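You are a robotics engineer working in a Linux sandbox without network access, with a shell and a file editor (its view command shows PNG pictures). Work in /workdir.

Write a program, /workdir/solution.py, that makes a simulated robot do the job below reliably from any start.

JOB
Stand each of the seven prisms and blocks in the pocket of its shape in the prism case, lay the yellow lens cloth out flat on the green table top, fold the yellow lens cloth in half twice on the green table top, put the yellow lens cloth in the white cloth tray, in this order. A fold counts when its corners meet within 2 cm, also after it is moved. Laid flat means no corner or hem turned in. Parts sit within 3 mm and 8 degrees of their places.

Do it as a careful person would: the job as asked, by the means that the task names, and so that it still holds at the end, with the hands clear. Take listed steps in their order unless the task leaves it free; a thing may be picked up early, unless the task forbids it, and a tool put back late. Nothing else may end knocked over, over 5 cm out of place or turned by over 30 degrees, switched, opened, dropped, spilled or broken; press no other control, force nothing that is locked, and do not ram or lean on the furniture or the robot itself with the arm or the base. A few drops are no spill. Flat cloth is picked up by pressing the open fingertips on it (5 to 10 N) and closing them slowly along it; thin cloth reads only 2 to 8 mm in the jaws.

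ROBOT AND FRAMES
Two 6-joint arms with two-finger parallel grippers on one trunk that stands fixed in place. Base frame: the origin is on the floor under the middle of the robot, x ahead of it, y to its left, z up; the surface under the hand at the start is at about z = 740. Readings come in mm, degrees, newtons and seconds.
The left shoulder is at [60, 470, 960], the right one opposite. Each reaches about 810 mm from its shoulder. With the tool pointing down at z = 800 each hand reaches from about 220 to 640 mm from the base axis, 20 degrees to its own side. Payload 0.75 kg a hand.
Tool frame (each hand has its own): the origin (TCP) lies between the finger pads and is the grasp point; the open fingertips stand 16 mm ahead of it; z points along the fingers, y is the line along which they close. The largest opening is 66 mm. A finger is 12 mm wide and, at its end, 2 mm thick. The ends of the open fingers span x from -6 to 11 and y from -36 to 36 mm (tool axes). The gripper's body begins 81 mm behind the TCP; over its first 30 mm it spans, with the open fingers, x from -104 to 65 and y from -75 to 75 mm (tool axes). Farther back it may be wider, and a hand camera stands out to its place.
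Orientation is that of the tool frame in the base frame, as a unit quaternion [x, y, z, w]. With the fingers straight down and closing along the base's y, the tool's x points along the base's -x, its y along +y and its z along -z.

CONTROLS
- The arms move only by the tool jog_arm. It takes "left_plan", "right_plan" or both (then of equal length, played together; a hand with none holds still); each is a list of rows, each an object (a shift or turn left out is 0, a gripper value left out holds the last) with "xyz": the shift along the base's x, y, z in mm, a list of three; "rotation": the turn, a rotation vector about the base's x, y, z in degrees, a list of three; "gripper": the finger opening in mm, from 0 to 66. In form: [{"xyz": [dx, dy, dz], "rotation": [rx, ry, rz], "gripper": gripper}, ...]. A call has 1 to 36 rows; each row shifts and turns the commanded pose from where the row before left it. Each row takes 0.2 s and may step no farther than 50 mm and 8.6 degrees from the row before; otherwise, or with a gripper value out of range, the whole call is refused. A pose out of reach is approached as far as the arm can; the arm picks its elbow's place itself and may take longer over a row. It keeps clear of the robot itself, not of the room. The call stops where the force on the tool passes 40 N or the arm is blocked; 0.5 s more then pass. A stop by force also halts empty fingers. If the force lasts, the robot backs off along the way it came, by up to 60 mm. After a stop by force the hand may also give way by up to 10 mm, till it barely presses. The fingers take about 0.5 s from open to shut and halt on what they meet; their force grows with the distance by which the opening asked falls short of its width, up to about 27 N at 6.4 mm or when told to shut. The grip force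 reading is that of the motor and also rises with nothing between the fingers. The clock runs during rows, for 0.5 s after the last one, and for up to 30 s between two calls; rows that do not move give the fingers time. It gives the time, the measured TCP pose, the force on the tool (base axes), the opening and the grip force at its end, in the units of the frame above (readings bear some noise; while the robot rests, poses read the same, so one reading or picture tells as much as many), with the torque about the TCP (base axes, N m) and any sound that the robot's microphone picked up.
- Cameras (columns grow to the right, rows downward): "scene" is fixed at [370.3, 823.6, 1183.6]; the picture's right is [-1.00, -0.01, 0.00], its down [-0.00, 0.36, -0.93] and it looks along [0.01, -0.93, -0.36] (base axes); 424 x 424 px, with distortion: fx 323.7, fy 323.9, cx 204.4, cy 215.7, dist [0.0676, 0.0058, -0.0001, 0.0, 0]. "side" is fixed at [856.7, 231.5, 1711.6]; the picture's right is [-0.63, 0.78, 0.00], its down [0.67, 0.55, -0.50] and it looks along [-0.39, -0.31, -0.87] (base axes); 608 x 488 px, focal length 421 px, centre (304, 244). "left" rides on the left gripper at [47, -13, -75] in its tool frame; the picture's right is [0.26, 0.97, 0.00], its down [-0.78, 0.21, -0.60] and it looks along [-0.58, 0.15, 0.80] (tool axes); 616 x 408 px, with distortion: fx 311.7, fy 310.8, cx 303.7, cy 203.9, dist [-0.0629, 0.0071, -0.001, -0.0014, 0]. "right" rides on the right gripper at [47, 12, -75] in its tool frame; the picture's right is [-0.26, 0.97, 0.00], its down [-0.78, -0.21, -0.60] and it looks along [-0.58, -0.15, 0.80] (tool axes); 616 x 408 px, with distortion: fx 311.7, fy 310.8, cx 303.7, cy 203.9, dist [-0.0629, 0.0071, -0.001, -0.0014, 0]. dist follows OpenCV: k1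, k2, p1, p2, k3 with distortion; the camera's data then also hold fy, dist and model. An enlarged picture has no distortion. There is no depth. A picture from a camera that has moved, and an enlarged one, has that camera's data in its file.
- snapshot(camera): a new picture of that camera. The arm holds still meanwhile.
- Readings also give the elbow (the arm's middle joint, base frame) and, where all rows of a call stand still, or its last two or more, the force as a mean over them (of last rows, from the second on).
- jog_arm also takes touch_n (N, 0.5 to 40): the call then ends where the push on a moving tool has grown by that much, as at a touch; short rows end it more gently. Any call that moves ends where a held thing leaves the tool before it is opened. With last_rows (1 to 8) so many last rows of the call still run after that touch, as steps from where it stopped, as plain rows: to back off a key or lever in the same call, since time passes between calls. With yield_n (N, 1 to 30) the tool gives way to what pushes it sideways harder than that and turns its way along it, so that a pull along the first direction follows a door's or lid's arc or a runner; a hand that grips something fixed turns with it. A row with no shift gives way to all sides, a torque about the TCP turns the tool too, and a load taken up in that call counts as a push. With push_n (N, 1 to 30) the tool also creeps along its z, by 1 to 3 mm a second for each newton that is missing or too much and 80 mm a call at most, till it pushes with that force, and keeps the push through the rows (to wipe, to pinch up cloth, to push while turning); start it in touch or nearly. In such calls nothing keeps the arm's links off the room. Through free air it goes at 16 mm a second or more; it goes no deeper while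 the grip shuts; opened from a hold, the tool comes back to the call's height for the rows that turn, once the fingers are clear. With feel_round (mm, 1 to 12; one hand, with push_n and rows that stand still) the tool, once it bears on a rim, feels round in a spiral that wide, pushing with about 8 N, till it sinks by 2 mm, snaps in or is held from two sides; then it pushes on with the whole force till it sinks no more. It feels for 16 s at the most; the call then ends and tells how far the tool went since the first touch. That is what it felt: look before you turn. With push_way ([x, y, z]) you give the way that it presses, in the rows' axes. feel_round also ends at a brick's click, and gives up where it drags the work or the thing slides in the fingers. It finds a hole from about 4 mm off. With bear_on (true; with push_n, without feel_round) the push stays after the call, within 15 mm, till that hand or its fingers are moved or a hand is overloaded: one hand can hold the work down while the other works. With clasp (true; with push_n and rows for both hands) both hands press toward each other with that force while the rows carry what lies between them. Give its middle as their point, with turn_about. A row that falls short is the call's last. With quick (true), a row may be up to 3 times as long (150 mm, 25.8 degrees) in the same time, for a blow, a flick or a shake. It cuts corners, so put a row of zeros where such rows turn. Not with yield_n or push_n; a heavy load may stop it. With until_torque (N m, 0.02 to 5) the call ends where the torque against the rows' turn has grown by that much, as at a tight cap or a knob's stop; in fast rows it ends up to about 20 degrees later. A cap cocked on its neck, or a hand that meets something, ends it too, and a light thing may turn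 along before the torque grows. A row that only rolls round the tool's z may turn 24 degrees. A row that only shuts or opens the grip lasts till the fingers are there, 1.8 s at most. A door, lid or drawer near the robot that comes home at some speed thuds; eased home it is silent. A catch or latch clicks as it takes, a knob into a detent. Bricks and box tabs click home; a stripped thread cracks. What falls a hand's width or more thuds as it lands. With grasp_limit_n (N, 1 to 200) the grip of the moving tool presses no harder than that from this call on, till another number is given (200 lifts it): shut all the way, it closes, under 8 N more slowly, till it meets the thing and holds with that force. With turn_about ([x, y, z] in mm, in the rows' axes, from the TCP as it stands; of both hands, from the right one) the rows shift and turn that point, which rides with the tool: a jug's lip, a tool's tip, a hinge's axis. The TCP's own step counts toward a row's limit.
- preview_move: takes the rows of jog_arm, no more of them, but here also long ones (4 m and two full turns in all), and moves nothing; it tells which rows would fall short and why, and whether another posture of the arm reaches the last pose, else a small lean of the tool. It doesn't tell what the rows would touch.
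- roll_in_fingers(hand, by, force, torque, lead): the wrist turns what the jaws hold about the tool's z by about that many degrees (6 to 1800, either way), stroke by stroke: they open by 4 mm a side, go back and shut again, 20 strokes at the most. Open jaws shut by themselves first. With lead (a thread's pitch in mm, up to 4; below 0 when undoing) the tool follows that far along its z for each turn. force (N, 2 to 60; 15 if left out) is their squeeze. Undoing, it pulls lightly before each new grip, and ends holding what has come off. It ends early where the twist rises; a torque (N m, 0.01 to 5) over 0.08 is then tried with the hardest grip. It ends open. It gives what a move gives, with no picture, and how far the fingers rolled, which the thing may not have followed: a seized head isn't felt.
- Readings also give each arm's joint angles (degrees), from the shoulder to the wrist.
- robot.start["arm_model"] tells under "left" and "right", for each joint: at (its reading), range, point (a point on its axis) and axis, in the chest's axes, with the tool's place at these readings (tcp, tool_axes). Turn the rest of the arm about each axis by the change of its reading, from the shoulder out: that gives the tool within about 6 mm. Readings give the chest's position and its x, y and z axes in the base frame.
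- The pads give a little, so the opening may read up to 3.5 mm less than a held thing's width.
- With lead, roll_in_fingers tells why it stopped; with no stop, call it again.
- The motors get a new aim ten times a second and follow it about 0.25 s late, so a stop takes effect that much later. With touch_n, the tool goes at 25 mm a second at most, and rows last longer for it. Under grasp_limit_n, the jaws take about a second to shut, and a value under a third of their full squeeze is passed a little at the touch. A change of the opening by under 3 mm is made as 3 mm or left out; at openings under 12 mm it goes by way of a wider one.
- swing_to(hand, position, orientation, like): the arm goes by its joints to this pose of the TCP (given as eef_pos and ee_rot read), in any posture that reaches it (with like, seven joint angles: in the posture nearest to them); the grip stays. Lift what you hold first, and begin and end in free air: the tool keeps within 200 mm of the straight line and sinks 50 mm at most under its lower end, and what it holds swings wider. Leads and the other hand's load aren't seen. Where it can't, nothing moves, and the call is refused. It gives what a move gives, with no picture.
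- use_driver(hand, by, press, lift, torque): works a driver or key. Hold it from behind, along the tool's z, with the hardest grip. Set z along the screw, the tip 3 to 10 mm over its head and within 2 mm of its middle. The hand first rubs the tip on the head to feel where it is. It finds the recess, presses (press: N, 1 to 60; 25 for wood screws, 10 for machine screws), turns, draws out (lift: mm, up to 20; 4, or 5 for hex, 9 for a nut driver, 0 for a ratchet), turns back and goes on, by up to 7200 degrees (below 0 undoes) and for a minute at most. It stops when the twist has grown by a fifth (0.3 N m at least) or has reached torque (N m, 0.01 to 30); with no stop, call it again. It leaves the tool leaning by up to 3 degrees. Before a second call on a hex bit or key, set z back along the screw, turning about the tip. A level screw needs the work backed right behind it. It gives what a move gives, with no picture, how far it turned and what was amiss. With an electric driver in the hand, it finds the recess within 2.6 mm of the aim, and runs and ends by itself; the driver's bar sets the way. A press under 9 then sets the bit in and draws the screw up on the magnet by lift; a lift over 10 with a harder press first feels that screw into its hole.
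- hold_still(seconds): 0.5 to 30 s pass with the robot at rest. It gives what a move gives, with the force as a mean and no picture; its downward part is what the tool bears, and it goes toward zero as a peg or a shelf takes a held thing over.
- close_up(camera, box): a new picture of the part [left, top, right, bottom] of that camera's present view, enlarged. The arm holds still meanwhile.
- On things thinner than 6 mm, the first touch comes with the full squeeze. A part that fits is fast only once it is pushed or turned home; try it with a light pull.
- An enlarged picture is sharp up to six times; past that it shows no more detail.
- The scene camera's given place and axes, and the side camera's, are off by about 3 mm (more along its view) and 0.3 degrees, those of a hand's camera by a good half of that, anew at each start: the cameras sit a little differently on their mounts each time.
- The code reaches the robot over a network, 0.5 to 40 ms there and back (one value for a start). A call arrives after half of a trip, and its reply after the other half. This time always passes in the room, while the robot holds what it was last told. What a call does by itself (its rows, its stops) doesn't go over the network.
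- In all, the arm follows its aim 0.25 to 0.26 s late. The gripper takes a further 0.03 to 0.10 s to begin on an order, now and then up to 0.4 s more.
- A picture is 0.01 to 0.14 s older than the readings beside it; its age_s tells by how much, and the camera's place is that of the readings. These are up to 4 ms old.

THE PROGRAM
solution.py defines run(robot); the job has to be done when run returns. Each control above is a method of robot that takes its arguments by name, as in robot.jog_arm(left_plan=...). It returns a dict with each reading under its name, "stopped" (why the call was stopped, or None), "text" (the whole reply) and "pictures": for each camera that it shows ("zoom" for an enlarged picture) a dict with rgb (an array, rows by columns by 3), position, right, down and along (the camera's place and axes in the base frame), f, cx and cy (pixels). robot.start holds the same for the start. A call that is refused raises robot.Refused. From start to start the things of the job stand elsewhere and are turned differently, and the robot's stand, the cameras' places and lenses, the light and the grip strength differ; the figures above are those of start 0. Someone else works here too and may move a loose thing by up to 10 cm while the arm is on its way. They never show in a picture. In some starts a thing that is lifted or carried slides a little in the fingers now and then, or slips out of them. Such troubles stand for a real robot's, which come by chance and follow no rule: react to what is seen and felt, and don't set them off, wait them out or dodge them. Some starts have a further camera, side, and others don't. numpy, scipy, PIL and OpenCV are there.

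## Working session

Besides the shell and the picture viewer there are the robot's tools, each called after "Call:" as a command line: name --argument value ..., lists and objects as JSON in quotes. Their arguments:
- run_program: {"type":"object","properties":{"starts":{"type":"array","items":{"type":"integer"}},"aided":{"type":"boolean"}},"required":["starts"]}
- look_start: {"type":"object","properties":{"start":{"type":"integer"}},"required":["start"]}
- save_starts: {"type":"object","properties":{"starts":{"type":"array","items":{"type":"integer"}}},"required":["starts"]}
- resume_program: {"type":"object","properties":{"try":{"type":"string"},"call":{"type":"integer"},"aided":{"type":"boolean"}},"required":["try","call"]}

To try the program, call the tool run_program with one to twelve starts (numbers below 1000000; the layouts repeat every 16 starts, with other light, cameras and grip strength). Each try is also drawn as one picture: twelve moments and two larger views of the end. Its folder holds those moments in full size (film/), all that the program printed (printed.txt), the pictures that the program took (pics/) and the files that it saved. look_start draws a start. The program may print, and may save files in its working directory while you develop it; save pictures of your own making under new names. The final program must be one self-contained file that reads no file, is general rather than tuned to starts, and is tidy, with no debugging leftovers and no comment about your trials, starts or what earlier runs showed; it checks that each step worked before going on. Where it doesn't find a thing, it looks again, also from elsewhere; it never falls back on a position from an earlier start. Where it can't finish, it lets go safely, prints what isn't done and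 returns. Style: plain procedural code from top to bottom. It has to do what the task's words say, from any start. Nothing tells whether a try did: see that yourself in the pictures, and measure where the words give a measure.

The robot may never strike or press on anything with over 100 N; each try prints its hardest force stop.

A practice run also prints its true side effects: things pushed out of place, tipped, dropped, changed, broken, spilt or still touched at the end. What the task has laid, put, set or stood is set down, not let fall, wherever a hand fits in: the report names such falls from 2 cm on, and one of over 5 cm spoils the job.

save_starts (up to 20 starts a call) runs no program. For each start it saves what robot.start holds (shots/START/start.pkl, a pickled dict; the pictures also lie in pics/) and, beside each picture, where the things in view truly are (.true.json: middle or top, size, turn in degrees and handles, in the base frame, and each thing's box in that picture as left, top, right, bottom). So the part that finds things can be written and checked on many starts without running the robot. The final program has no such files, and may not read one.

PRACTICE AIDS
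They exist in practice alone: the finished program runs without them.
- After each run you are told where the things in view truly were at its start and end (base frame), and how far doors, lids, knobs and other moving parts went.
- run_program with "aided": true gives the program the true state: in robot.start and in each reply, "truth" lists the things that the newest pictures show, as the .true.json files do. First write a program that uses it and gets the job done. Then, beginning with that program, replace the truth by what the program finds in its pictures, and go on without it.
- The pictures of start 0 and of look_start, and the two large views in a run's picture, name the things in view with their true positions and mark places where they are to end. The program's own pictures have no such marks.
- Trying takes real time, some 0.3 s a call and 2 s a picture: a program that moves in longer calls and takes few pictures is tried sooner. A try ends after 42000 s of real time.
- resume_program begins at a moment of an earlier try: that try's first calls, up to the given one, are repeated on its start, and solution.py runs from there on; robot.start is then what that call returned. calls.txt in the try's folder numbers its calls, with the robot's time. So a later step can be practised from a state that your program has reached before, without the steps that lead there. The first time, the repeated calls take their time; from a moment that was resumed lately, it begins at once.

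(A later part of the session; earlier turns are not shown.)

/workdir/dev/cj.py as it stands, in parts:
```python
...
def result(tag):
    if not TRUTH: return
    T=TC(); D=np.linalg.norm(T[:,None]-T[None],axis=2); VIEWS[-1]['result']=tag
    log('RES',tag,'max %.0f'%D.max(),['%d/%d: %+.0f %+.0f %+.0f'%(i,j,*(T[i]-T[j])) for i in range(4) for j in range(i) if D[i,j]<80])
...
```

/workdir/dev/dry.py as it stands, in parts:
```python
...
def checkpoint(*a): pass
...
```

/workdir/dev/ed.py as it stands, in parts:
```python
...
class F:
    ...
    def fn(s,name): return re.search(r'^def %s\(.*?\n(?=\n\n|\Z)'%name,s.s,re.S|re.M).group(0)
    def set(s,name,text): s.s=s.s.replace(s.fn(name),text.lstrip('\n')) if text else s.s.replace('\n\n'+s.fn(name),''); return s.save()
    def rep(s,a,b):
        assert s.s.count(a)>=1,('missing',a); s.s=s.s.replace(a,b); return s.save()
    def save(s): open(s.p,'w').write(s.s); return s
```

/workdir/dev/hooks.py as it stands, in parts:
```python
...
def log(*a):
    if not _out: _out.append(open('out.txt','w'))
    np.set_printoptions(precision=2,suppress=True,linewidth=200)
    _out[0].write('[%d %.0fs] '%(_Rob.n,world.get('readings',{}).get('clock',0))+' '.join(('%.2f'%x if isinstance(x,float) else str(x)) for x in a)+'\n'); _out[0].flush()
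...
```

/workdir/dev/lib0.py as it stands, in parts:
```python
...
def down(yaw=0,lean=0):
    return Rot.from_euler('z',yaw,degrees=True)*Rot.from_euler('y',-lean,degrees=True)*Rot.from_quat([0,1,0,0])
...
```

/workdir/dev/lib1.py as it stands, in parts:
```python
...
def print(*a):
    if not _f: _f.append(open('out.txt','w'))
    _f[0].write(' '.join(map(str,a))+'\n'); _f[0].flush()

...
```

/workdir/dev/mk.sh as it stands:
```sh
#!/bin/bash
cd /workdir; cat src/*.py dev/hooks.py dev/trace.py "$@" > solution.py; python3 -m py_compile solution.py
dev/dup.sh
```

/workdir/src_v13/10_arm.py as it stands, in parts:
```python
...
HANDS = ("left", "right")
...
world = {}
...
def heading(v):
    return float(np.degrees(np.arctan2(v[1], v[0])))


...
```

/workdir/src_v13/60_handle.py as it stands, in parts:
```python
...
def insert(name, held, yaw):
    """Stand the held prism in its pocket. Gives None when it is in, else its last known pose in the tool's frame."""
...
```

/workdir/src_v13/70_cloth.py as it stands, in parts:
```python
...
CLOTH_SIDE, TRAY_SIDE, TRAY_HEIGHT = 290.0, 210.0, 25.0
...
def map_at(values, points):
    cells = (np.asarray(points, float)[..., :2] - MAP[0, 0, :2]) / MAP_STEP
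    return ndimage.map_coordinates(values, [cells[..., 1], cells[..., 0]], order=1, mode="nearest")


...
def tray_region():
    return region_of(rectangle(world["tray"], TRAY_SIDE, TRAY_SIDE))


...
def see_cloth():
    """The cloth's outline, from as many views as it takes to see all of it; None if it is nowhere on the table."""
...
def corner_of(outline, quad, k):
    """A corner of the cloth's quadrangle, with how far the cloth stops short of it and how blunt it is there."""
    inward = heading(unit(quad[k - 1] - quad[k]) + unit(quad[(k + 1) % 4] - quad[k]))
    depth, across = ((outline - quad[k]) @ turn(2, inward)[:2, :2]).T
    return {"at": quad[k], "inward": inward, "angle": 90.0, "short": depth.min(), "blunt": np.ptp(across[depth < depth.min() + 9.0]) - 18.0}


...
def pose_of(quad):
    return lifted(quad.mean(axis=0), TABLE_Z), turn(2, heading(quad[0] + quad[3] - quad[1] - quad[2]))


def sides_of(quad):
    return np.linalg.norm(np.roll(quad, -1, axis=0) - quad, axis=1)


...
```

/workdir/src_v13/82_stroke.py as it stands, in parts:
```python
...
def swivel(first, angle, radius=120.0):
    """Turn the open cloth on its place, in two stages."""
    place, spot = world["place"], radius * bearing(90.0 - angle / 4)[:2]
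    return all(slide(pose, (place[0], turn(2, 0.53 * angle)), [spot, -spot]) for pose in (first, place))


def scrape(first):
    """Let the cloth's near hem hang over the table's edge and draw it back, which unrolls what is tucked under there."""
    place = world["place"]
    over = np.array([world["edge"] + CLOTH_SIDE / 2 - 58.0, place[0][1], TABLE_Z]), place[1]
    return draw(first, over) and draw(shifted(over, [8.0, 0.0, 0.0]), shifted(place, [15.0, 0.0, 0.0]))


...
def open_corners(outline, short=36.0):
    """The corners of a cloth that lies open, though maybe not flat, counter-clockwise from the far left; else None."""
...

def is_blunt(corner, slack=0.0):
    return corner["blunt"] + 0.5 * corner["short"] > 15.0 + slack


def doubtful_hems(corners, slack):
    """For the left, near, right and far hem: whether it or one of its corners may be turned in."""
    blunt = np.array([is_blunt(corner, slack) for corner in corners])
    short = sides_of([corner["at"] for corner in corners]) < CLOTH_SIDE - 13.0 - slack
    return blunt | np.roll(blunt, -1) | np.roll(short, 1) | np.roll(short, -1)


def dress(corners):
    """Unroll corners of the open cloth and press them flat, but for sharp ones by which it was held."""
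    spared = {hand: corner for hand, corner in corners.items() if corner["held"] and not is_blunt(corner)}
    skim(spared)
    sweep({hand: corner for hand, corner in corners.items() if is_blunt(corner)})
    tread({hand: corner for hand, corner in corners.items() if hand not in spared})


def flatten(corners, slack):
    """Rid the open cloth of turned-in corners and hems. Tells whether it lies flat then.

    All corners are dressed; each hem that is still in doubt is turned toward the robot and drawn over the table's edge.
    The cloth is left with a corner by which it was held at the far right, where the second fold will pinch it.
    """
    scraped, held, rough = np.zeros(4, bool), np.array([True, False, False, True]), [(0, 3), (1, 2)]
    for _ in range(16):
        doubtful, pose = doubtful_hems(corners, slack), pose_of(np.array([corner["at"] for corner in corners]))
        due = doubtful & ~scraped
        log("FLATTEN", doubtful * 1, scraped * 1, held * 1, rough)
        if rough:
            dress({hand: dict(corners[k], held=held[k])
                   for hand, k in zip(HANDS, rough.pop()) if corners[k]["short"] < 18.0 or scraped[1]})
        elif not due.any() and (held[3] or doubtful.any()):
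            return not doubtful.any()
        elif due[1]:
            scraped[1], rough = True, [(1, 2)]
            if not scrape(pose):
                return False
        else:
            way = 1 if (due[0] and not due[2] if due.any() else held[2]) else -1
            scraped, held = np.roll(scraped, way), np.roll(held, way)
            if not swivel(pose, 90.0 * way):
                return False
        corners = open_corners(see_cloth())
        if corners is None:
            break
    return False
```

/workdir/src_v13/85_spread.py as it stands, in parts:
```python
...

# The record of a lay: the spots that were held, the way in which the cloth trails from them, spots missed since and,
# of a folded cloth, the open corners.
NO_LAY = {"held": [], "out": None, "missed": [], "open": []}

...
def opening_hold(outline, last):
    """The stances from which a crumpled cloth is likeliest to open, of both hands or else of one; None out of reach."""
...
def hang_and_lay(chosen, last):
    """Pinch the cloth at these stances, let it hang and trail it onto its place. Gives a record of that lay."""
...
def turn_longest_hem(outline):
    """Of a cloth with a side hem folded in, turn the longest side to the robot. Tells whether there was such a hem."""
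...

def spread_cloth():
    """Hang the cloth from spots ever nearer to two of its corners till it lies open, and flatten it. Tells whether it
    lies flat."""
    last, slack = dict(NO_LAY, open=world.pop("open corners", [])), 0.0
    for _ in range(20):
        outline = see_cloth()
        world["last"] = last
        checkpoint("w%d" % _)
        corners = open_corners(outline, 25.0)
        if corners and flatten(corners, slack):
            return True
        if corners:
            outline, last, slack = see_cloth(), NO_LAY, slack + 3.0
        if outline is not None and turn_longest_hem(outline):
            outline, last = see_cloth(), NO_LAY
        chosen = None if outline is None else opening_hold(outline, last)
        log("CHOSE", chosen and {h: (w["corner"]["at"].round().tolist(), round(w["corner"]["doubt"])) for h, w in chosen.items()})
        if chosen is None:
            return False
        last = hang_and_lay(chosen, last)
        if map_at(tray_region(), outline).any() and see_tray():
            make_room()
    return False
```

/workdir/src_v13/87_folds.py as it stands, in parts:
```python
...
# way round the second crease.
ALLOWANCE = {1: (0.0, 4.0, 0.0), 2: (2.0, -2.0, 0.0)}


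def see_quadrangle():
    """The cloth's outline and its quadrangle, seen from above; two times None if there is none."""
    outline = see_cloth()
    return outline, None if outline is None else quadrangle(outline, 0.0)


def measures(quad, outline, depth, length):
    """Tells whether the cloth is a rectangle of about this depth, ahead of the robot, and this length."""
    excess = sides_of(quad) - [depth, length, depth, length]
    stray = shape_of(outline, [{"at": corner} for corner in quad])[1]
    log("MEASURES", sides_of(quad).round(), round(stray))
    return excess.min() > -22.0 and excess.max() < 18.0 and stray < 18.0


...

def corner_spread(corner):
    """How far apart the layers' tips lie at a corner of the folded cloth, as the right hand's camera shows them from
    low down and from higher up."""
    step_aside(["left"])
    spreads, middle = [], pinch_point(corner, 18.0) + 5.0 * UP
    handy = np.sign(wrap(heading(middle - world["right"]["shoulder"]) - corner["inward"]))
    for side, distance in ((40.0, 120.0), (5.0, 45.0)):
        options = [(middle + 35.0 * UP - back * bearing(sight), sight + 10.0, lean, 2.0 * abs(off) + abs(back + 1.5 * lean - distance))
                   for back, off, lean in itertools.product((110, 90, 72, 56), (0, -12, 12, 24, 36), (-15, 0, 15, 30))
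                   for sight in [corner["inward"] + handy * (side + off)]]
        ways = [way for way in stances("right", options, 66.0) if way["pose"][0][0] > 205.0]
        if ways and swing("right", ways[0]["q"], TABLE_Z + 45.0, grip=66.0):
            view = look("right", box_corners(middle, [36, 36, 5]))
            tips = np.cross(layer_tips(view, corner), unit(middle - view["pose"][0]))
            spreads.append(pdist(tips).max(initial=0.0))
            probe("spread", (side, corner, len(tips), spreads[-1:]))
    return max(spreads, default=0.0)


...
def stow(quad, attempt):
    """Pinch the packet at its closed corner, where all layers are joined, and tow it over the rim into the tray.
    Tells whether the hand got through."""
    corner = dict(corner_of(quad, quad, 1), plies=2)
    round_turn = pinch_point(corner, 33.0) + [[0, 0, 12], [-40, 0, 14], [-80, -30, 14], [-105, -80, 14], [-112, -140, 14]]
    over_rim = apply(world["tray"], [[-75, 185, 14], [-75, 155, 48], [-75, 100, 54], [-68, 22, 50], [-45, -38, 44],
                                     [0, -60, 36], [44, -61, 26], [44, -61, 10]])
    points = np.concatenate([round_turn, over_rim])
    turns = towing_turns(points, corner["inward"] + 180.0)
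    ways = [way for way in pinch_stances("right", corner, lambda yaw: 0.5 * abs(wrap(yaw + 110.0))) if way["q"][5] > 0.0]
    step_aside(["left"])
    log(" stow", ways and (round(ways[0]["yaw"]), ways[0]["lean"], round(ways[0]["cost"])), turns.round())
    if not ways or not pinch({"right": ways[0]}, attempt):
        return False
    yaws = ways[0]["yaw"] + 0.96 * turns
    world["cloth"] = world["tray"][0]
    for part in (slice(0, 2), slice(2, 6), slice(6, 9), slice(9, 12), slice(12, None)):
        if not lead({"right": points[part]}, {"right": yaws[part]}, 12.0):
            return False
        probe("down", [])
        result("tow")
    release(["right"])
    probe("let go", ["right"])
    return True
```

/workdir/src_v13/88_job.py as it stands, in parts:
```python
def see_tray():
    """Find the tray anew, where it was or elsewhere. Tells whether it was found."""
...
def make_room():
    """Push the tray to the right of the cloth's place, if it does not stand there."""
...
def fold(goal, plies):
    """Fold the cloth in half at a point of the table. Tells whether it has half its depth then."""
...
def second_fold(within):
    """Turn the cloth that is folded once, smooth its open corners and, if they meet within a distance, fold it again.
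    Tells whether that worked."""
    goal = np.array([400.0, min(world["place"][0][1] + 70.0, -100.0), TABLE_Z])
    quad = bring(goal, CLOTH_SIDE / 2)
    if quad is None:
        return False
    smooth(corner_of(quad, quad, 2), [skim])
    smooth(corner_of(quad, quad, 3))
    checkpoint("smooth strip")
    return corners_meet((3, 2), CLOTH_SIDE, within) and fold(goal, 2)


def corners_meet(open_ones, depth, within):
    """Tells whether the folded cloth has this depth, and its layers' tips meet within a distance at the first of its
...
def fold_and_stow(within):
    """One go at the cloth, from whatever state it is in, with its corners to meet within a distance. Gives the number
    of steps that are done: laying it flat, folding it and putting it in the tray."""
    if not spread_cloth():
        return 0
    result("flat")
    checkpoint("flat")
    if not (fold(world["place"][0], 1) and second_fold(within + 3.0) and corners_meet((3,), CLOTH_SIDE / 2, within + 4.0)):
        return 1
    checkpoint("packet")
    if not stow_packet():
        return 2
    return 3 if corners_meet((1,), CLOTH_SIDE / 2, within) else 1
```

```bash
cd /workdir && python3 - <<'E'
import sys; sys.path.insert(0,'dev'); from ed import F
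f=F('src/82_stroke.py')
f.set('is_blunt','''def is_blunt(corner, slack=0.0):
    return max(corner["blunt"] + 0.5 * corner["short"], corner["short"]) > 15.0 + slack
''')
f.set('doubtful_hems','''def doubtful_hems(corners, blunt, slack):
    """For the left, near, right and far hem: whether it may be turned in, or one of its corners is blunt."""
    short = sides_of([corner["at"] for corner in corners]) < CLOTH_SIDE - 13.0 - slack
    return blunt | np.roll(blunt, -1) | np.roll(short, 1) | np.roll(short, -1)
''')
f.set('flatten','''def flatten(corners, slack):
    """Rid the open cloth of turned-in corners and hems. Tells whether it lies flat then.

    All corners are dressed; each hem that is still in doubt is turned toward the robot, where its corners show best,
    and drawn over the table's edge. The cloth is left with a corner by which it was held at the far right, where the
    second fold will pinch it.
    """
    scraped, sharp, held = np.zeros(4, bool), np.zeros(4, bool), np.array([True, False, False, True])
    rough = [(0, 3), (1, 2)]
    for _ in range(14):
        blunt = np.array([is_blunt(corner, slack) for corner in corners])
        sharp[1:3] = ~blunt[1:3]
        doubtful = doubtful_hems(corners, blunt & ~sharp, slack)
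        due, pose = doubtful & ~scraped, pose_of(np.array([corner["at"] for corner in corners]))
        log("FLATTEN", doubtful * 1, scraped * 1, held * 1, rough)
        if rough:
            dress({hand: dict(corners[k], held=held[k])
                   for hand, k in zip(HANDS, rough.pop()) if corners[k]["short"] < 18.0 or scraped[1]})
        elif not due.any() and (held[3] or doubtful.any()):
            return not doubtful.any()
        elif due[1]:
            scraped[1], rough = True, [(1, 2)]
            if not scrape(pose):
                return False
        else:
            way = 1 if (due[0] and not due[2] if due.any() else held[2]) else -1
            scraped, sharp, held = np.roll([scraped, sharp, held], way, axis=1)
            if not swivel(pose, 90.0 * way):
                return False
        corners = open_corners(see_cloth())
        if corners is None:
            break
    return False
''')
f=F('src/85_spread.py')
f.set('spread_cloth','''def spread_cloth():
    """Hang the cloth from spots ever nearer to two of its corners till it lies open, and flatten it. Where a corner
    stays tucked under, the cloth is turned over by its near corners. Tells whether it lies flat."""
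    last, slack = dict(NO_LAY, open=world.pop("open corners", [])), 0.0
    for _ in range(20):
        outline = see_cloth()
        world["last"] = last
        checkpoint("w%d" % _)
        corners = open_corners(outline, min(25.0 + 2.0 * slack, 36.0))
        if corners and flatten(corners, slack):
            return True
        if corners:
            outline, quad = see_quadrangle()
            last, slack = dict(NO_LAY, shunned=[] if quad is None else 2 * [quad[0], quad[3]]), slack + 3.0
        if outline is not None and turn_longest_hem(outline):
            outline, last = see_cloth(), NO_LAY
        chosen = None if outline is None else opening_hold(outline, last)
        log("CHOSE", chosen and {h: (w["corner"]["at"].round().tolist(), round(w["corner"]["doubt"])) for h, w in chosen.items()})
        if chosen is None:
            return False
        last = hang_and_lay(chosen, last)
        if map_at(tray_region(), outline).any() and see_tray():
            make_room()
    return False
''')
s=open('src/85_spread.py').read()
s=s.replace('"missed"','"shunned"').replace('missed=','shunned=').replace("the way in which the cloth trails from them, spots missed since and,\n# of a folded cloth, the open corners.","the way in which the cloth trails from them, spots to be shunned\n# and, of a folded cloth, the open corners.")
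open('src/85_spread.py','w').write(s)
f=F('src/87_folds.py')
sq=f.fn('see_quadrangle'); print(sq)
f.rep('ALLOWANCE = {1: (0.0, 4.0, 0.0)','ALLOWANCE = {1: (2.0, 4.0, 0.0)')
f.rep('and stray < 18.0','and stray < 14.0 + 0.03 * length')
f.rep('def corner_spread(corner):','def corner_spreads(corner):')
f.rep('    return max(spreads, default=0.0)','    return spreads or [0.0]')
f=F('src/88_job.py')
f.set('corners_meet','''def corners_meet(open_ones, depth, within, verdict=max):
    """Tells whether the folded cloth has this depth, and its layers' tips meet within a distance at the first of its
    open corners, in the worse view or the better one. Of four layers, the uppermost must not hide all others."""
    outline, quad = see_quadrangle()
    result({(3,): "fold2", (1,): "stowed", (3, 2): "strip"}[open_ones])
    if outline is None or not measures(quad, outline, depth, CLOTH_SIDE / 2):
        return False
    corners = [dict(corner_of(outline, quad, k), doubt=k) for k in open_ones]
    spreads = corner_spreads(corners[0])
    met = verdict(spreads) <= within and (depth == CLOTH_SIDE or max(spreads) > 1.8)
    world["open corners"] = [] if met else corners
    return met
''')
f.rep('''    if not (fold(world["place"][0], 1) and second_fold(within + 3.0) and corners_meet((3,), CLOTH_SIDE / 2, within + 4.0)):
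        return 1
''','''    folded = fold(world["place"][0], 1) and second_fold(within + 3.0)
    if not (folded and corners_meet((3,), CLOTH_SIDE / 2, within + 4.0, min)):
        return 1
''')
E
cat dev/ed.py; cat src/80_fold.py
```

```text
def see_quadrangle():
    """The cloth's outline and its quadrangle, seen from above; two times None if there is none."""
    outline = see_cloth()
    return outline, None if outline is None else quadrangle(outline, 0.0)

import re
class F:
    def __init__(s,p): s.p='/workdir/'+p; s.s=open(s.p).read()
    def fn(s,name): return re.search(r'^def %s\(.*?\n(?=\n\n|\Z)'%name,s.s,re.S|re.M).group(0)
    def set(s,name,text): s.s=s.s.replace(s.fn(name),text.lstrip('\n')) if text else s.s.replace('\n\n'+s.fn(name),''); return s.save()
    def rep(s,a,b):
        assert s.s.count(a)>=1,('missing',a); s.s=s.s.replace(a,b); return s.save()
    def save(s): open(s.p,'w').write(s.s); return s


# ---------------------------------------------------------------- handling the cloth

TIP = np.array([0.0, 0.0, 16.0])
ACROSS = {"left": -1.0, "right": 1.0}
# A pinch has one fingertip on the cloth and ploughs a corner or hem up to it with the other. Its tries for one
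# ply and for two: the opening, how far inside the cloth its middle lies, and how much lower the outer fingertip is.
CLOTH_PINCHES = {1: [(32.0, 9.0, 1.0), (36.0, 14.0, 1.0), (32.0, 23.0, 0.0)],
                 2: [(40.0, 13.0, 1.8), (42.0, 14.0, 2.4), (46.0, 17.0, 1.2)]}
TOP_PINCH = 2


def tip(hand):
    return apply(tool(hand), TIP)


def tip_pose(point, yaw, lean):
    """The pose that puts the lower part of the fingertips on a point."""
    R = pointing(yaw, lean)
    return point + UP * 6.0 * abs(R[2, 0]) + np.clip(lean / 6.0, -4.0, 4.0) * bearing(yaw) - R @ TIP, R


def effort(hand, pose):
    """Joints for a pose and how awkward they are; (None, inf) out of reach."""
    q = posture_for(hand, pose)
    if q is None:
        return None, np.inf
    beyond = np.array([q[1] - 60.0, 48.0 - q[2], abs(q[3]), 40.0 - q[4], abs(q[5]) - 100.0]).clip(0)
    return q, beyond @ [2.0, 1.5, 0.1, 1.0, 0.3]


def arm_points(hand, q):
    """Points on a hand's body and its forearm."""
    pose, (_, elbow, wrist) = tool_at(hand, q), chain(hand, q)
    forearm = [box_corners(point, [25.0] * 3) for point in np.linspace(wrist, elbow, 6)]
    return np.concatenate([apply(pose, BODY_CORNERS), apply(pose, BODY[:, 0]), [apply(pose, TIP)], *forearm])


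def apart(ways):
    """How much room both hands leave each other in these stances."""
    for hand, way in ways.items():
        if "points" not in way:
            way["points"] = arm_points(hand, way["q"])
    return min(clearance(ways[a]["pose"], ways[a]["gape"], ways[b]["points"]) for a, b in (HANDS, HANDS[::-1]))


def apart_at(joints):
    return apart({hand: {"q": q, "pose": tool_at(hand, q), "gape": 66.0} for hand, q in joints.items()})


def things():
    """Points on the tray's rim, on the case and on the prisms."""
    rim = along_outline(SQUARE * TRAY_SIDE, 6.0, 0.0)[0]
    return np.concatenate([apply(world["tray"], rim + z * UP) for z in (8.0, TRAY_HEIGHT - 3.0)] + [obstacles(None)])


def stances(hand, options, gape=0.0):
    """From (point, yaw, lean, cost), the ways in which a hand can have its fingertips there; the best first."""
    ways, points = [], things()
    for point, yaw, lean, cost in options:
        pose = tip_pose(point, yaw, lean)
        q, awkward = effort(hand, pose)
        if q is not None:
            room = clearance(pose, gape, points[np.abs(points - pose[0]).max(axis=1) < 170.0])
            cost += awkward + 0.25 * abs(lean - 15.0) + 3.0 * max(0.0, 14.0 - room)
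            if room > 4.0:
                ways.append({"cost": cost, "point": point, "yaw": yaw, "lean": lean, "gape": gape, "pose": pose, "q": q})
    return sorted(ways, key=lambda way: way["cost"])


def joint_stances(options):
    """Choices from each hand's stances that keep the hands apart; the best first."""
    choices = itertools.product(*(ways[:36] for ways in options.values()))
    for choice in sorted(choices, key=lambda ways: sum(way["cost"] for way in ways)):
        if len(choice) == 1 or apart(dict(zip(options, choice))) > 30.0:
            yield dict(zip(options, choice))


def closing_way(corner, yaw):
    """The heading from the outer finger to the inner one."""
    return corner["inward"] + wrap(yaw + 90.0 - corner["inward"], 180.0)


def pinch_point(corner, depth):
    return lifted(corner["at"], TABLE_Z) + depth * bearing(corner["inward"])


def hover_joints(hand, way):
    """Joints that hold a hand over its stance, so that its camera has the spot in plain view; None out of reach."""
    for back, rise in ((35.0, 70.0), (15.0, 55.0), (0.0, 40.0)):
        point = way["point"] + rise * UP - (back + 0.85 * rise * np.tan(np.radians(way["lean"]))) * bearing(way["yaw"])
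        q = joints_for(hand, tip_pose(point, way["yaw"], way["lean"]), way["q"], 0.5)
        if q is not None:
            return q
    return None


def pinch_stances(hand, corner, penalty=lambda yaw: 0.0):
    """Stances for pinching a corner or a spot of a hem; `penalty` weighs the hand's heading."""
    (gape, depth, drop), found = CLOTH_PINCHES[corner.get("plies", 1)][0], []
    options = [(pinch_point(corner, depth), yaw, lean, 0.1 * abs(off) + penalty(yaw))
               for off, side, lean in itertools.product(range(-45, 46, 15), (-90, 90), (-30, -15, 0, 15, 30, 40, 47))
               for yaw in [wrap(corner["inward"] + off + side)]]
    for way in stances(hand, options, gape)[:45]:
        way.update(corner=corner, hover=hover_joints(hand, way))
        way["cost"] += effort(hand, pinch_pose(way, -6.0, drop))[1] - effort(hand, way["pose"])[1]
        found += [way] * bool(way["hover"] is not None and way["cost"] < np.inf)
    return sorted(found, key=lambda way: way["cost"])


def has_cloth(hand):
    return 0.8 < opening(hand) < 14.0


def sharpened(corner, view):
    """A corner as a close view shows it, but no farther off, as a raised one seems to be; None if it is not there."""
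    cloth, green, seen = chart([view], region_of(rectangle(frame_of(corner), 110.0, 110.0)))
    outline, inward = outline_of(cloth) if cloth.any() else np.zeros((0, 2)), bearing(corner["inward"])[:2]
    outline = outline[(np.linalg.norm(outline - corner["at"], axis=1) < 28.0) & (map_at(depth_in(seen), outline) > 3.0)]
    if len(outline) < 8:
        return corner if "plies" in corner and not map_at(green, [corner["at"] + 25.0 * inward])[0] else None
    away = np.linalg.norm(outline - corner["at"], axis=1)
    found = outline[(outline @ inward + 0.2 * away if corner["angle"] < 140.0 else away).argmin()]
    sight = unit(corner["at"] - view["pose"][0][:2])
    return dict(corner, at=found - max(0.0, (found - corner["at"]) @ sight - 3.0) * sight)


def inspect(chosen):
    """Take the hands over their stances, and give the corners as seen from there; None if one is not found."""
    swing_all({hand: way["hover"] for hand, way in chosen.items()}, TABLE_Z + 65.0)
    corners = {hand: sharpened(way["corner"], look(hand)) for hand, way in chosen.items()}
    return None if None in corners.values() else corners


def roll_for(way, drop, gape):
    """The turn that makes the outer fingertip lower than the inner one by `drop`."""
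    return np.degrees(drop / np.maximum(gape, 14.0))[..., None] * bearing(closing_way(way["corner"], way["yaw"]) - 90.0)


def pinch_pose(way, height, drop):
    """A stance's pose at a height, rolled so that the outer fingertip is the lower one."""
    position, R = tip_pose(way["point"] + height * UP, way["yaw"], way["lean"])
    rolled = to_matrix(roll_for(way, drop, way["gape"])) @ R
    return position + (R - rolled) @ TIP + way["gape"] / 2 * abs(rolled[2, 1]) * UP, rolled


def rub(rows, force, **options):
    """Play each hand's rows while it presses down."""
    plans = {hand + "_plan": [{}, {}] + own + [{}] for hand, own in rows.items()}
    take_readings(world["robot"].jog_arm(push_n=force, push_way=[0, 0, -1], **plans, **options))


def press_and_close(chosen):
    """Press the open fingertips on the cloth's corners and close them slowly."""
    def poses(height):
        return {hand: pinch_pose(way, height, way["drop"]) for hand, way in chosen.items()}

    high = {hand: shifted(pose, -0.5 * chosen[hand]["lean"] * bearing(chosen[hand]["yaw"])) for hand, pose in poses(42.0).items()}
    move({hand: [high[hand], pose] for hand, pose in poses(13.0).items()}, 15.0, {hand: way["gape"] for hand, way in chosen.items()})
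    settle(poses(8.0), 1.5, 2)
    if max(gap(tool(hand), pose)[0] for hand, pose in poses(8.0).items()) > 15.0:
        return
    move({hand: [pose] for hand, pose in poses(-2.0).items()}, 4.0)
    for hand, way in chosen.items():
        way["touch"] = lifted(tip(hand), TABLE_Z) + opening(hand) / 2 * bearing(closing_way(way["corner"], way["yaw"]))
    for _ in range(5):
        plans, rows = {}, int(max(opening(hand) for hand in chosen) / 4.0) + 1
        for hand, way in chosen.items():
            left = opening(hand) * (opening(hand) > 6.0)
            step = left / rows / 2 * bearing(closing_way(way["corner"], way["yaw"]))
            gapes = np.linspace(left, 0.0, rows + 1)
            plans[hand + "_plan"] = [{"gripper": left}] + [
                {"gripper": float(gape), "xyz": step.tolist(), "rotation": roll.tolist()}
                for gape, roll in zip(gapes[1:], np.diff(roll_for(way, way["drop"], gapes), axis=0))] + [{}, {}]
        reply = take_readings(world["robot"].jog_arm(push_n=7.0, push_way=[0, 0, -1], **plans))
        if not reply["stopped"] and all(opening(hand) < 6.0 or reply[hand + "_gripper_force"] > 12.0 for hand in chosen):
            break
    if any(opening(hand) > 3.5 and world["readings"][hand + "_gripper_force"] < 12.0 for hand in chosen):
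        log("EARLY", opening("left"), opening("right"))
        set_grips({hand: 0.0 for hand in chosen}, 3)


def release(hands, gape=24.0):
    """Open the fingers a little and lift them off the cloth."""
    set_grips({hand: gape for hand in hands}, 3)
    move({hand: [shifted(tool(hand), 25.0 * UP - 25.0 * tool(hand)[1][:, 2])] for hand in hands}, 10.0)


def pinch(chosen, first=0):
    """Pinch up the cloth at these stances, in another way where a hand misses. Tells whether all hands have got it."""
    empty = dict(chosen)
    for attempt in range(3):
        corners = inspect(empty)
        if corners is None:
            break
        for hand, way in empty.items():
            gape, depth, drop = CLOTH_PINCHES[way["corner"].get("plies", 1)][(first + attempt) % 3]
            way.update(corner=corners[hand], point=pinch_point(corners[hand], depth), gape=gape, depth=depth, drop=drop)
            world[hand]["stance"] = way
        press_and_close(empty)
        empty = {hand: way for hand, way in empty.items() if not has_cloth(hand) or opening(hand) < 1.25}
        if not empty:
            return True
        release(empty)
    if len(empty) < len(chosen):
        release([hand for hand in chosen if hand not in empty])
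    return False


def plan_way(ways, yaws, start):
    """Poses that lead the fingertips through points, near the headings wished for, with the hands leaning as their
    reach needs. Gives them and the last stances, or None."""
    poses, last = {hand: [] for hand in ways}, start
    for k in range(len(next(iter(ways.values())))):
        choices = {}
        for hand, way in ways.items():
            yaw, lean, most = last[hand]["yaw"], last[hand]["lean"], min(47.0 + 0.4 * (way[k][2] - TABLE_Z), 85.0)
            found = stances(hand, [
                (way[k], yaw + spin, min(lean + tilt, most), 0.15 * (abs(spin) + abs(tilt)) + 0.4 * abs(wrap(yaw + spin - yaws[hand][k])))
                for spin in (-80, -50, -30, -15, -5, 0, 5, 15, 30, 50, 80) for tilt in (-40, -25, -10, 0, 10, 25, 40)
                if -36.0 < lean + tilt <= most + 10.0])
            choices[hand] = [stance for stance in found if abs(stance["q"][5] - last[hand]["q"][5]) < 170.0]
        last = next(joint_stances(choices), None)
        if last is None:
            return None
        for hand, way in last.items():
            poses[hand].append(way["pose"])
    return poses, last


def lead(ways, yaws, speed=25.0):
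    """Lead the fingertips through points. Tells whether they got through, still holding the cloth."""
    plan = plan_way(ways, yaws, {hand: world[hand]["stance"] for hand in ways})
    if plan is None or not all(has_cloth(hand) for hand in ways):
        return False
    for hand in ways:
        world[hand]["stance"] = plan[1][hand]
    return move(plan[0], speed) and all(has_cloth(hand) for hand in ways)


def bar():
    """Middle, heading from right to left, and length of the line between the fingertips of both hands."""
    line = tip("left") - tip("right")
    return (tip("left") + tip("right")) / 2, heading(line), np.linalg.norm(line)


def lead_bar(steps, speed=25.0):
    """Lead the line between the fingertips through steps like those of bar(); the hands turn with it."""
    ways = {hand: [middle + side * length * bearing(angle) for middle, angle, length in steps]
            for hand, side in zip(HANDS, (0.5, -0.5))}
    return lead(ways, {hand: [angle + world[hand]["to bar"] for _, angle, _ in steps] for hand in HANDS}, speed)


def stretch(middle, angle, length, most):
    """Draw the hands apart till the cloth holds them back. Gives the length at which it is just taut."""
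    while length < most and lead_bar([(middle, angle, length + 9.0)], 10.0):
        length += 9.0
        taut = bar()[2]
        if taut < length - 6.0:
            lead_bar([(middle, angle, 2 * taut - length - 6.0)], 10.0)
            return taut - 6.0
    return length


def turn_to_front(hand, corner, angle):
    """By how much a hand turns that holds a corner, on a bar with this heading, till that corner is a far one. A cloth
    that lies beyond the bar gets turned over on the way."""
    slant = ACROSS[hand] * wrap(corner["inward"] - angle + 90.0)
    return wrap(90.0 - angle) - ACROSS[hand] * min(2.0 * slant, 90.0) * (0.0 < slant < 90.0)


def lay_down(end):
    """Lift the cloth by both hands, draw it taut, let it hang before the table's edge and trail it over that edge to a
    point. Tells whether it went well."""
    middle, angle, length = bar()
    for hand in HANDS:
        way, outward = world[hand]["stance"], heading(end - [0.0, ACROSS[hand] * length / 2, 0.0] - world[hand]["shoulder"])
        off = wrap(way["yaw"] - outward) + turn_to_front(hand, way["corner"], angle)
        world[hand]["to bar"] = outward + np.clip(off, -60.0, 60.0) - 90.0
    top = end + [-215.0, 0.0, 340.0]
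    rise = [(lifted(middle + t * (top - middle), TABLE_Z + z * (top[2] - TABLE_Z)), angle + t * wrap(90.0 - angle),
             length - 6.0) for t, z in ((0.0, 0.15), (0.05, 0.4), (0.2, 0.7), (0.45, 0.9), (0.7, 1.0), (1.0, 1.0))]
    if not lead_bar(rise):
        return False
    length = stretch(top, 90.0, length - 6.0, 340.0)
    for near, dip in ((187.0, 90.0), (200.0, 90.0), (215.0, 0.0), (245.0, 0.0), (290.0, 0.0))[2 if world["edge"] < 210.0 else 0:]:
        way = [(near + 35.0, 335.0), (near, 305.0), (near + 2.0, 300.0 - dip), (near + 85.0, 250.0 - dip),
               (end[0] - 170.0, 160.0 - 0.7 * dip), (end[0] - 70.0, 50.0), (end[0] - 22.0, 17.0), (end[0], 7.0)]
        log("  near", near)
        if lead_bar([(np.array([x, end[1], TABLE_Z + z]), 90.0, length) for x, z in way]):
            return True
    return False


def draping(end, out, room=np.inf):
    """The fingertips' way down that trails a hanging cloth onto the table, to lie from `end` along `out`.

    It begins no farther from `end` than `room` times the hanging length.
    """
    steps = [(1.34, 1.2), (1.22, 1.03), (0.97, 0.88), (0.6, 0.55), (0.25, 0.2), (0.08, 0.04), (0.0, 0.0)]
    return [np.maximum(end + 360.0 * min(x, room) * out + (360.0 * z + 7.0) * UP, [205.0, -np.inf, 0.0]) for x, z in steps]


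def trail(hand, way, yaw):
    """Lift the cloth by one hand till it hangs free, and trail it down this way. Tells whether it went well."""
    first = tip(hand)
    rise = [lifted(first + t * (way[0] - first), max(first[2], TABLE_Z + z * (way[0][2] - TABLE_Z)))
            for t, z in ((0.0, 0.13), (0.0, 0.4), (0.1, 0.65), (0.3, 0.9), (0.7, 1.0))]
    return lead({hand: rise + way}, {hand: [yaw] * len(rise + way)})


def trail_across(hand, place):
    """Trail the cloth along a free strip of the table that both hands reach. Gives its direction, or None."""
    blocked, lanes, shoulder = cKDTree(things()[things()[:, 0] > 200.0, :2]), [], world[hand]["shoulder"]
    for angle, x, y in itertools.product(range(0, 360, 15), (-30, 0, 30, 60), range(-90, 91, 30)):
        out = bearing(angle)
        lane = place[0] + [x, y, 0.0] + np.outer(np.linspace(-190.0, 190.0, 17), out)
        cost = (130.0 - blocked.query(lane[:, :2])[0].min()).clip(0) + 4.0 * (265.0 - lane[:, 0].min()).clip(0)
        reach = np.linalg.norm([(lane[0] - shoulder)[:2], (draping(lane[0], out)[0] - shoulder)[:2]], axis=1)
        cost += 1.5 * (reach - [680.0, 720.0]).clip(0).sum() + 0.3 * abs(lane[8, 1]) + 0.3 * abs(abs(out[1]) * 100.0 - 70.0)
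        lanes.append((cost, lane[0], out))
    lanes.sort(key=lambda lane: lane[0])
    for (_, end, out), room in itertools.product(lanes[:12:4] + lanes[20:200:30], (1.34, 1.15, 0.95)):
        if has_cloth(hand) and trail(hand, draping(end, out, room), heading(end - shoulder)):
            return out
    return None


def put_down(place):
    """Set down whatever the hands still hold, and let go of it."""
    holding = [hand for hand in HANDS if has_cloth(hand)]
    if holding and tip(holding[-1])[2] > TABLE_Z + 30.0:
        hand = max(holding, key=opening)
        other, holding = HANDS[hand == "left"], [hand]
        release([other], 66.0)
        swing(other, rest(other))
        if trail_across(hand, place) is None and has_cloth(hand):
            outward = heading(place[0] - world[hand]["shoulder"])
            low = stances(hand, [(place[0] + 20.0 * UP - back * bearing(outward), outward, lean, back)
                                 for lean in (0, 15, 30, 45) for back in (0.0, 60.0, 120.0)])
            if low:
                swing(hand, low[0]["q"], TABLE_Z + 200.0, 25.0)
    if holding:
        release(holding)


def push_tray(travel):
    """Slide the tray to the right or to the left, with the open right fingers at the middle of its side."""
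    middle, way = world["tray"][0], world["tray"][1][:, 1] * np.sign(travel[1])
    first, last = (lifted(point - TRAY_SIDE / 2 * way, TABLE_Z + 8.0) for point in (middle - 28.0 * way, middle + travel - 3.0 * way))
    points = (first + 60.0 * UP, first, first + 17.0 * way, last, last - 15.0 * way + 60.0 * UP)
    for lean, side in itertools.product((0, 15, -15, 30), (0, 180)):
        poses = [tip_pose(point, heading(way) + side, lean) for point in points]
        joints = [posture_for("right", pose) for pose in poses]
        if all(q is not None for q in joints) and np.ptp(joints, axis=0).max() < 75.0:
            return swing("right", joints[0], grip=60.0) and all(move({"right": [pose]}, 12.0) for pose in poses[1:])
    return False
```

```bash
cd /workdir && python3 - <<'E'
import sys; sys.path.insert(0,'dev'); from ed import F
f=F('src/87_folds.py')
f.rep('''    points = np.concatenate([round_turn, over_rim])
''','''    ahead = world["tray"][1][:, 0]
    points = np.concatenate([round_turn, over_rim - (4.0 + 0.45 * heading(ahead)) * ahead])
''')
f.rep('''tow it over the rim into the tray.
    Tells whether the hand got through."""''','''tow it over the rim into the tray. The
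    farther it has to turn, the more its tail lags, so the sooner it is set down. Tells whether the hand got through."""''')
E
cat dev/hooks.py dev/trace.py | cut -c1-220; cat dev/final.py
```

```text
# ================= DEV HOOKS (not in the final program)
import pickle as _pk, time as _tm, traceback as _tb
VERBOSE=False; _out=[]; VIEWS=[]; MOVES=[]; TRUTH={}
def log(*a):
    if not _out: _out.append(open('out.txt','w'))
    np.set_printoptions(precision=2,suppress=True,linewidth=200)
    _out[0].write('[%d %.0fs] '%(_Rob.n,world.get('readings',{}).get('clock',0))+' '.join(('%.2f'%x if isinstance(x,float) else str(x)) for x in a)+'\n'); _out[0].flush()
class _Rob:
    n=0
    def __init__(s,r): s.r=r; s.start=r.start; s.Refused=r.Refused; s.note(r.start)
    def note(s,o):
        for t in o.get('truth') or []: TRUTH[t['name']]=t
    def __getattr__(s,name):
        def f(**k):
            o=getattr(s.r,name)(**k); _Rob.n+=1; s.note(o)
            if o.get('stopped'): log('STOPPED',name,o['stopped'][:150])
            if k.get('push_n') and VERBOSE: log('TEXT',o['text'][:900].replace('\n',' | '))
            for key in o:
                if 'short' in key: log('SHORT',key,str(o[key])[:150])
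            return o
        return f
_look=look
def look(camera,around=None):
    v=_look(camera,around); v['n']=_Rob.n
    VIEWS.append(dict(v,rgb=cv2.imencode('.png',v['rgb'].astype(np.uint8))[1],tag=world.get('tag'),truth=dict(TRUTH)))
    return v
_follow=follow
def follow(paths,grips=None,**o):
    before={h:(world[h]['q'].copy(),world[h]['slack'].copy()) for h in paths}
    r=_follow(paths,grips,**o)
    for h in paths: MOVES.append((h,before[h],np.array(paths[h]),world[h]['q'].copy(),r,o))
    return r
def dump():
    _pk.dump(dict(views=VIEWS,moves=MOVES,world={k:v for k,v in world.items() if k not in('robot','readings')},truth=TRUTH,ckpt=CKPT),open('log.pkl','wb'))
def dev_run(robot,fn):
    try: fn(_Rob(robot))
    except Exception: log(_tb.format_exc()); print("EXC",_tb.format_exc()[-200:])
    finally: log('cpu',_tm.process_time()); dump()
CKPT={}
def checkpoint(name):
    w={k:v for k,v in world.items() if k not in('robot','surveyed','lenses')}
    w['readings']={k:v for k,v in w['readings'].items() if k not in('pictures','truth')}
    w['lenses']={c:dict(v,rgb=v['rgb'].shape) for c,v in world['lenses'].items()}
    CKPT[name]=(_Rob.n,_pk.dumps(w)); log('CHECKPOINT',name,_Rob.n)
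def restore(robot,blob):
    import base64,zlib
    n,b=_pk.loads(zlib.decompress(base64.b64decode(blob))); world.update(_pk.loads(b)); _Rob.n=n; world['robot']=robot
    for v in world['lenses'].values(): v['rgb']=np.zeros(v['rgb'],np.float32)
def _short(x):
    if isinstance(x,tuple) and len(x)==2 and isinstance(x[0],np.ndarray) and x[0].shape==(3,) and getattr(x[1],'shape',0)==(3,3):
        return '<%s tilt%.0f yaw%.0f>'%(np.round(x[0],1).tolist(),np.degrees(np.arccos(np.clip(x[1][2,2],-1,1))),heading(x[1][:,0]))
    if isinstance(x,(tuple,list)): return '('+', '.join(_short(y) for y in x[:6])+')'
    if isinstance(x,dict): return 'view' if 'rgb' in x else '{'+', '.join(k[:6]+':'+_short(v) for k,v in x.items())+'}'
    if isinstance(x,np.ndarray): return str(np.round(x,1).tolist()) if x.size<13 else 'arr'+str(x.shape)
    if isinstance(x,(float,np.floating)): return '%.2f'%x
    return str(x)[:40]
_depth=[0]
def trace(*names,args=3):
    for n in names:
        def mk(n,f):
            def g(*a,**k):
                _depth[0]+=1
                try: r=f(*a,**k)
                finally: _depth[0]-=1
                log('  '*_depth[0]+n,_short(a[:args]),'->',_short(r),'open %.1f %.1f'%(opening('left'),opening('right')))
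                return r
            return g
        globals()[n]=mk(n,globals()[n])
# build the stripped program
import glob,re,sys
out=[]
for f in sorted(glob.glob('/workdir/src/*.py')):
    for l in open(f):
        if re.match(r'\s*(log|probe|result|rel|checkpoint)\(|\s*world\["last"\]',l): continue
        out.append(l)
open(sys.argv[1] if len(sys.argv)>1 else '/workdir/solution.py','w').write(''.join(out))
```

```bash
cd /workdir && echo "LIMIT=2900; TIME_ALLOWED=LIMIT-400" > dev/e89.py && dev/mk.sh dev/cj.py dev/e86.py dev/e89.py && python3 dev/names.py solution.py
```

```text
(no output)
```

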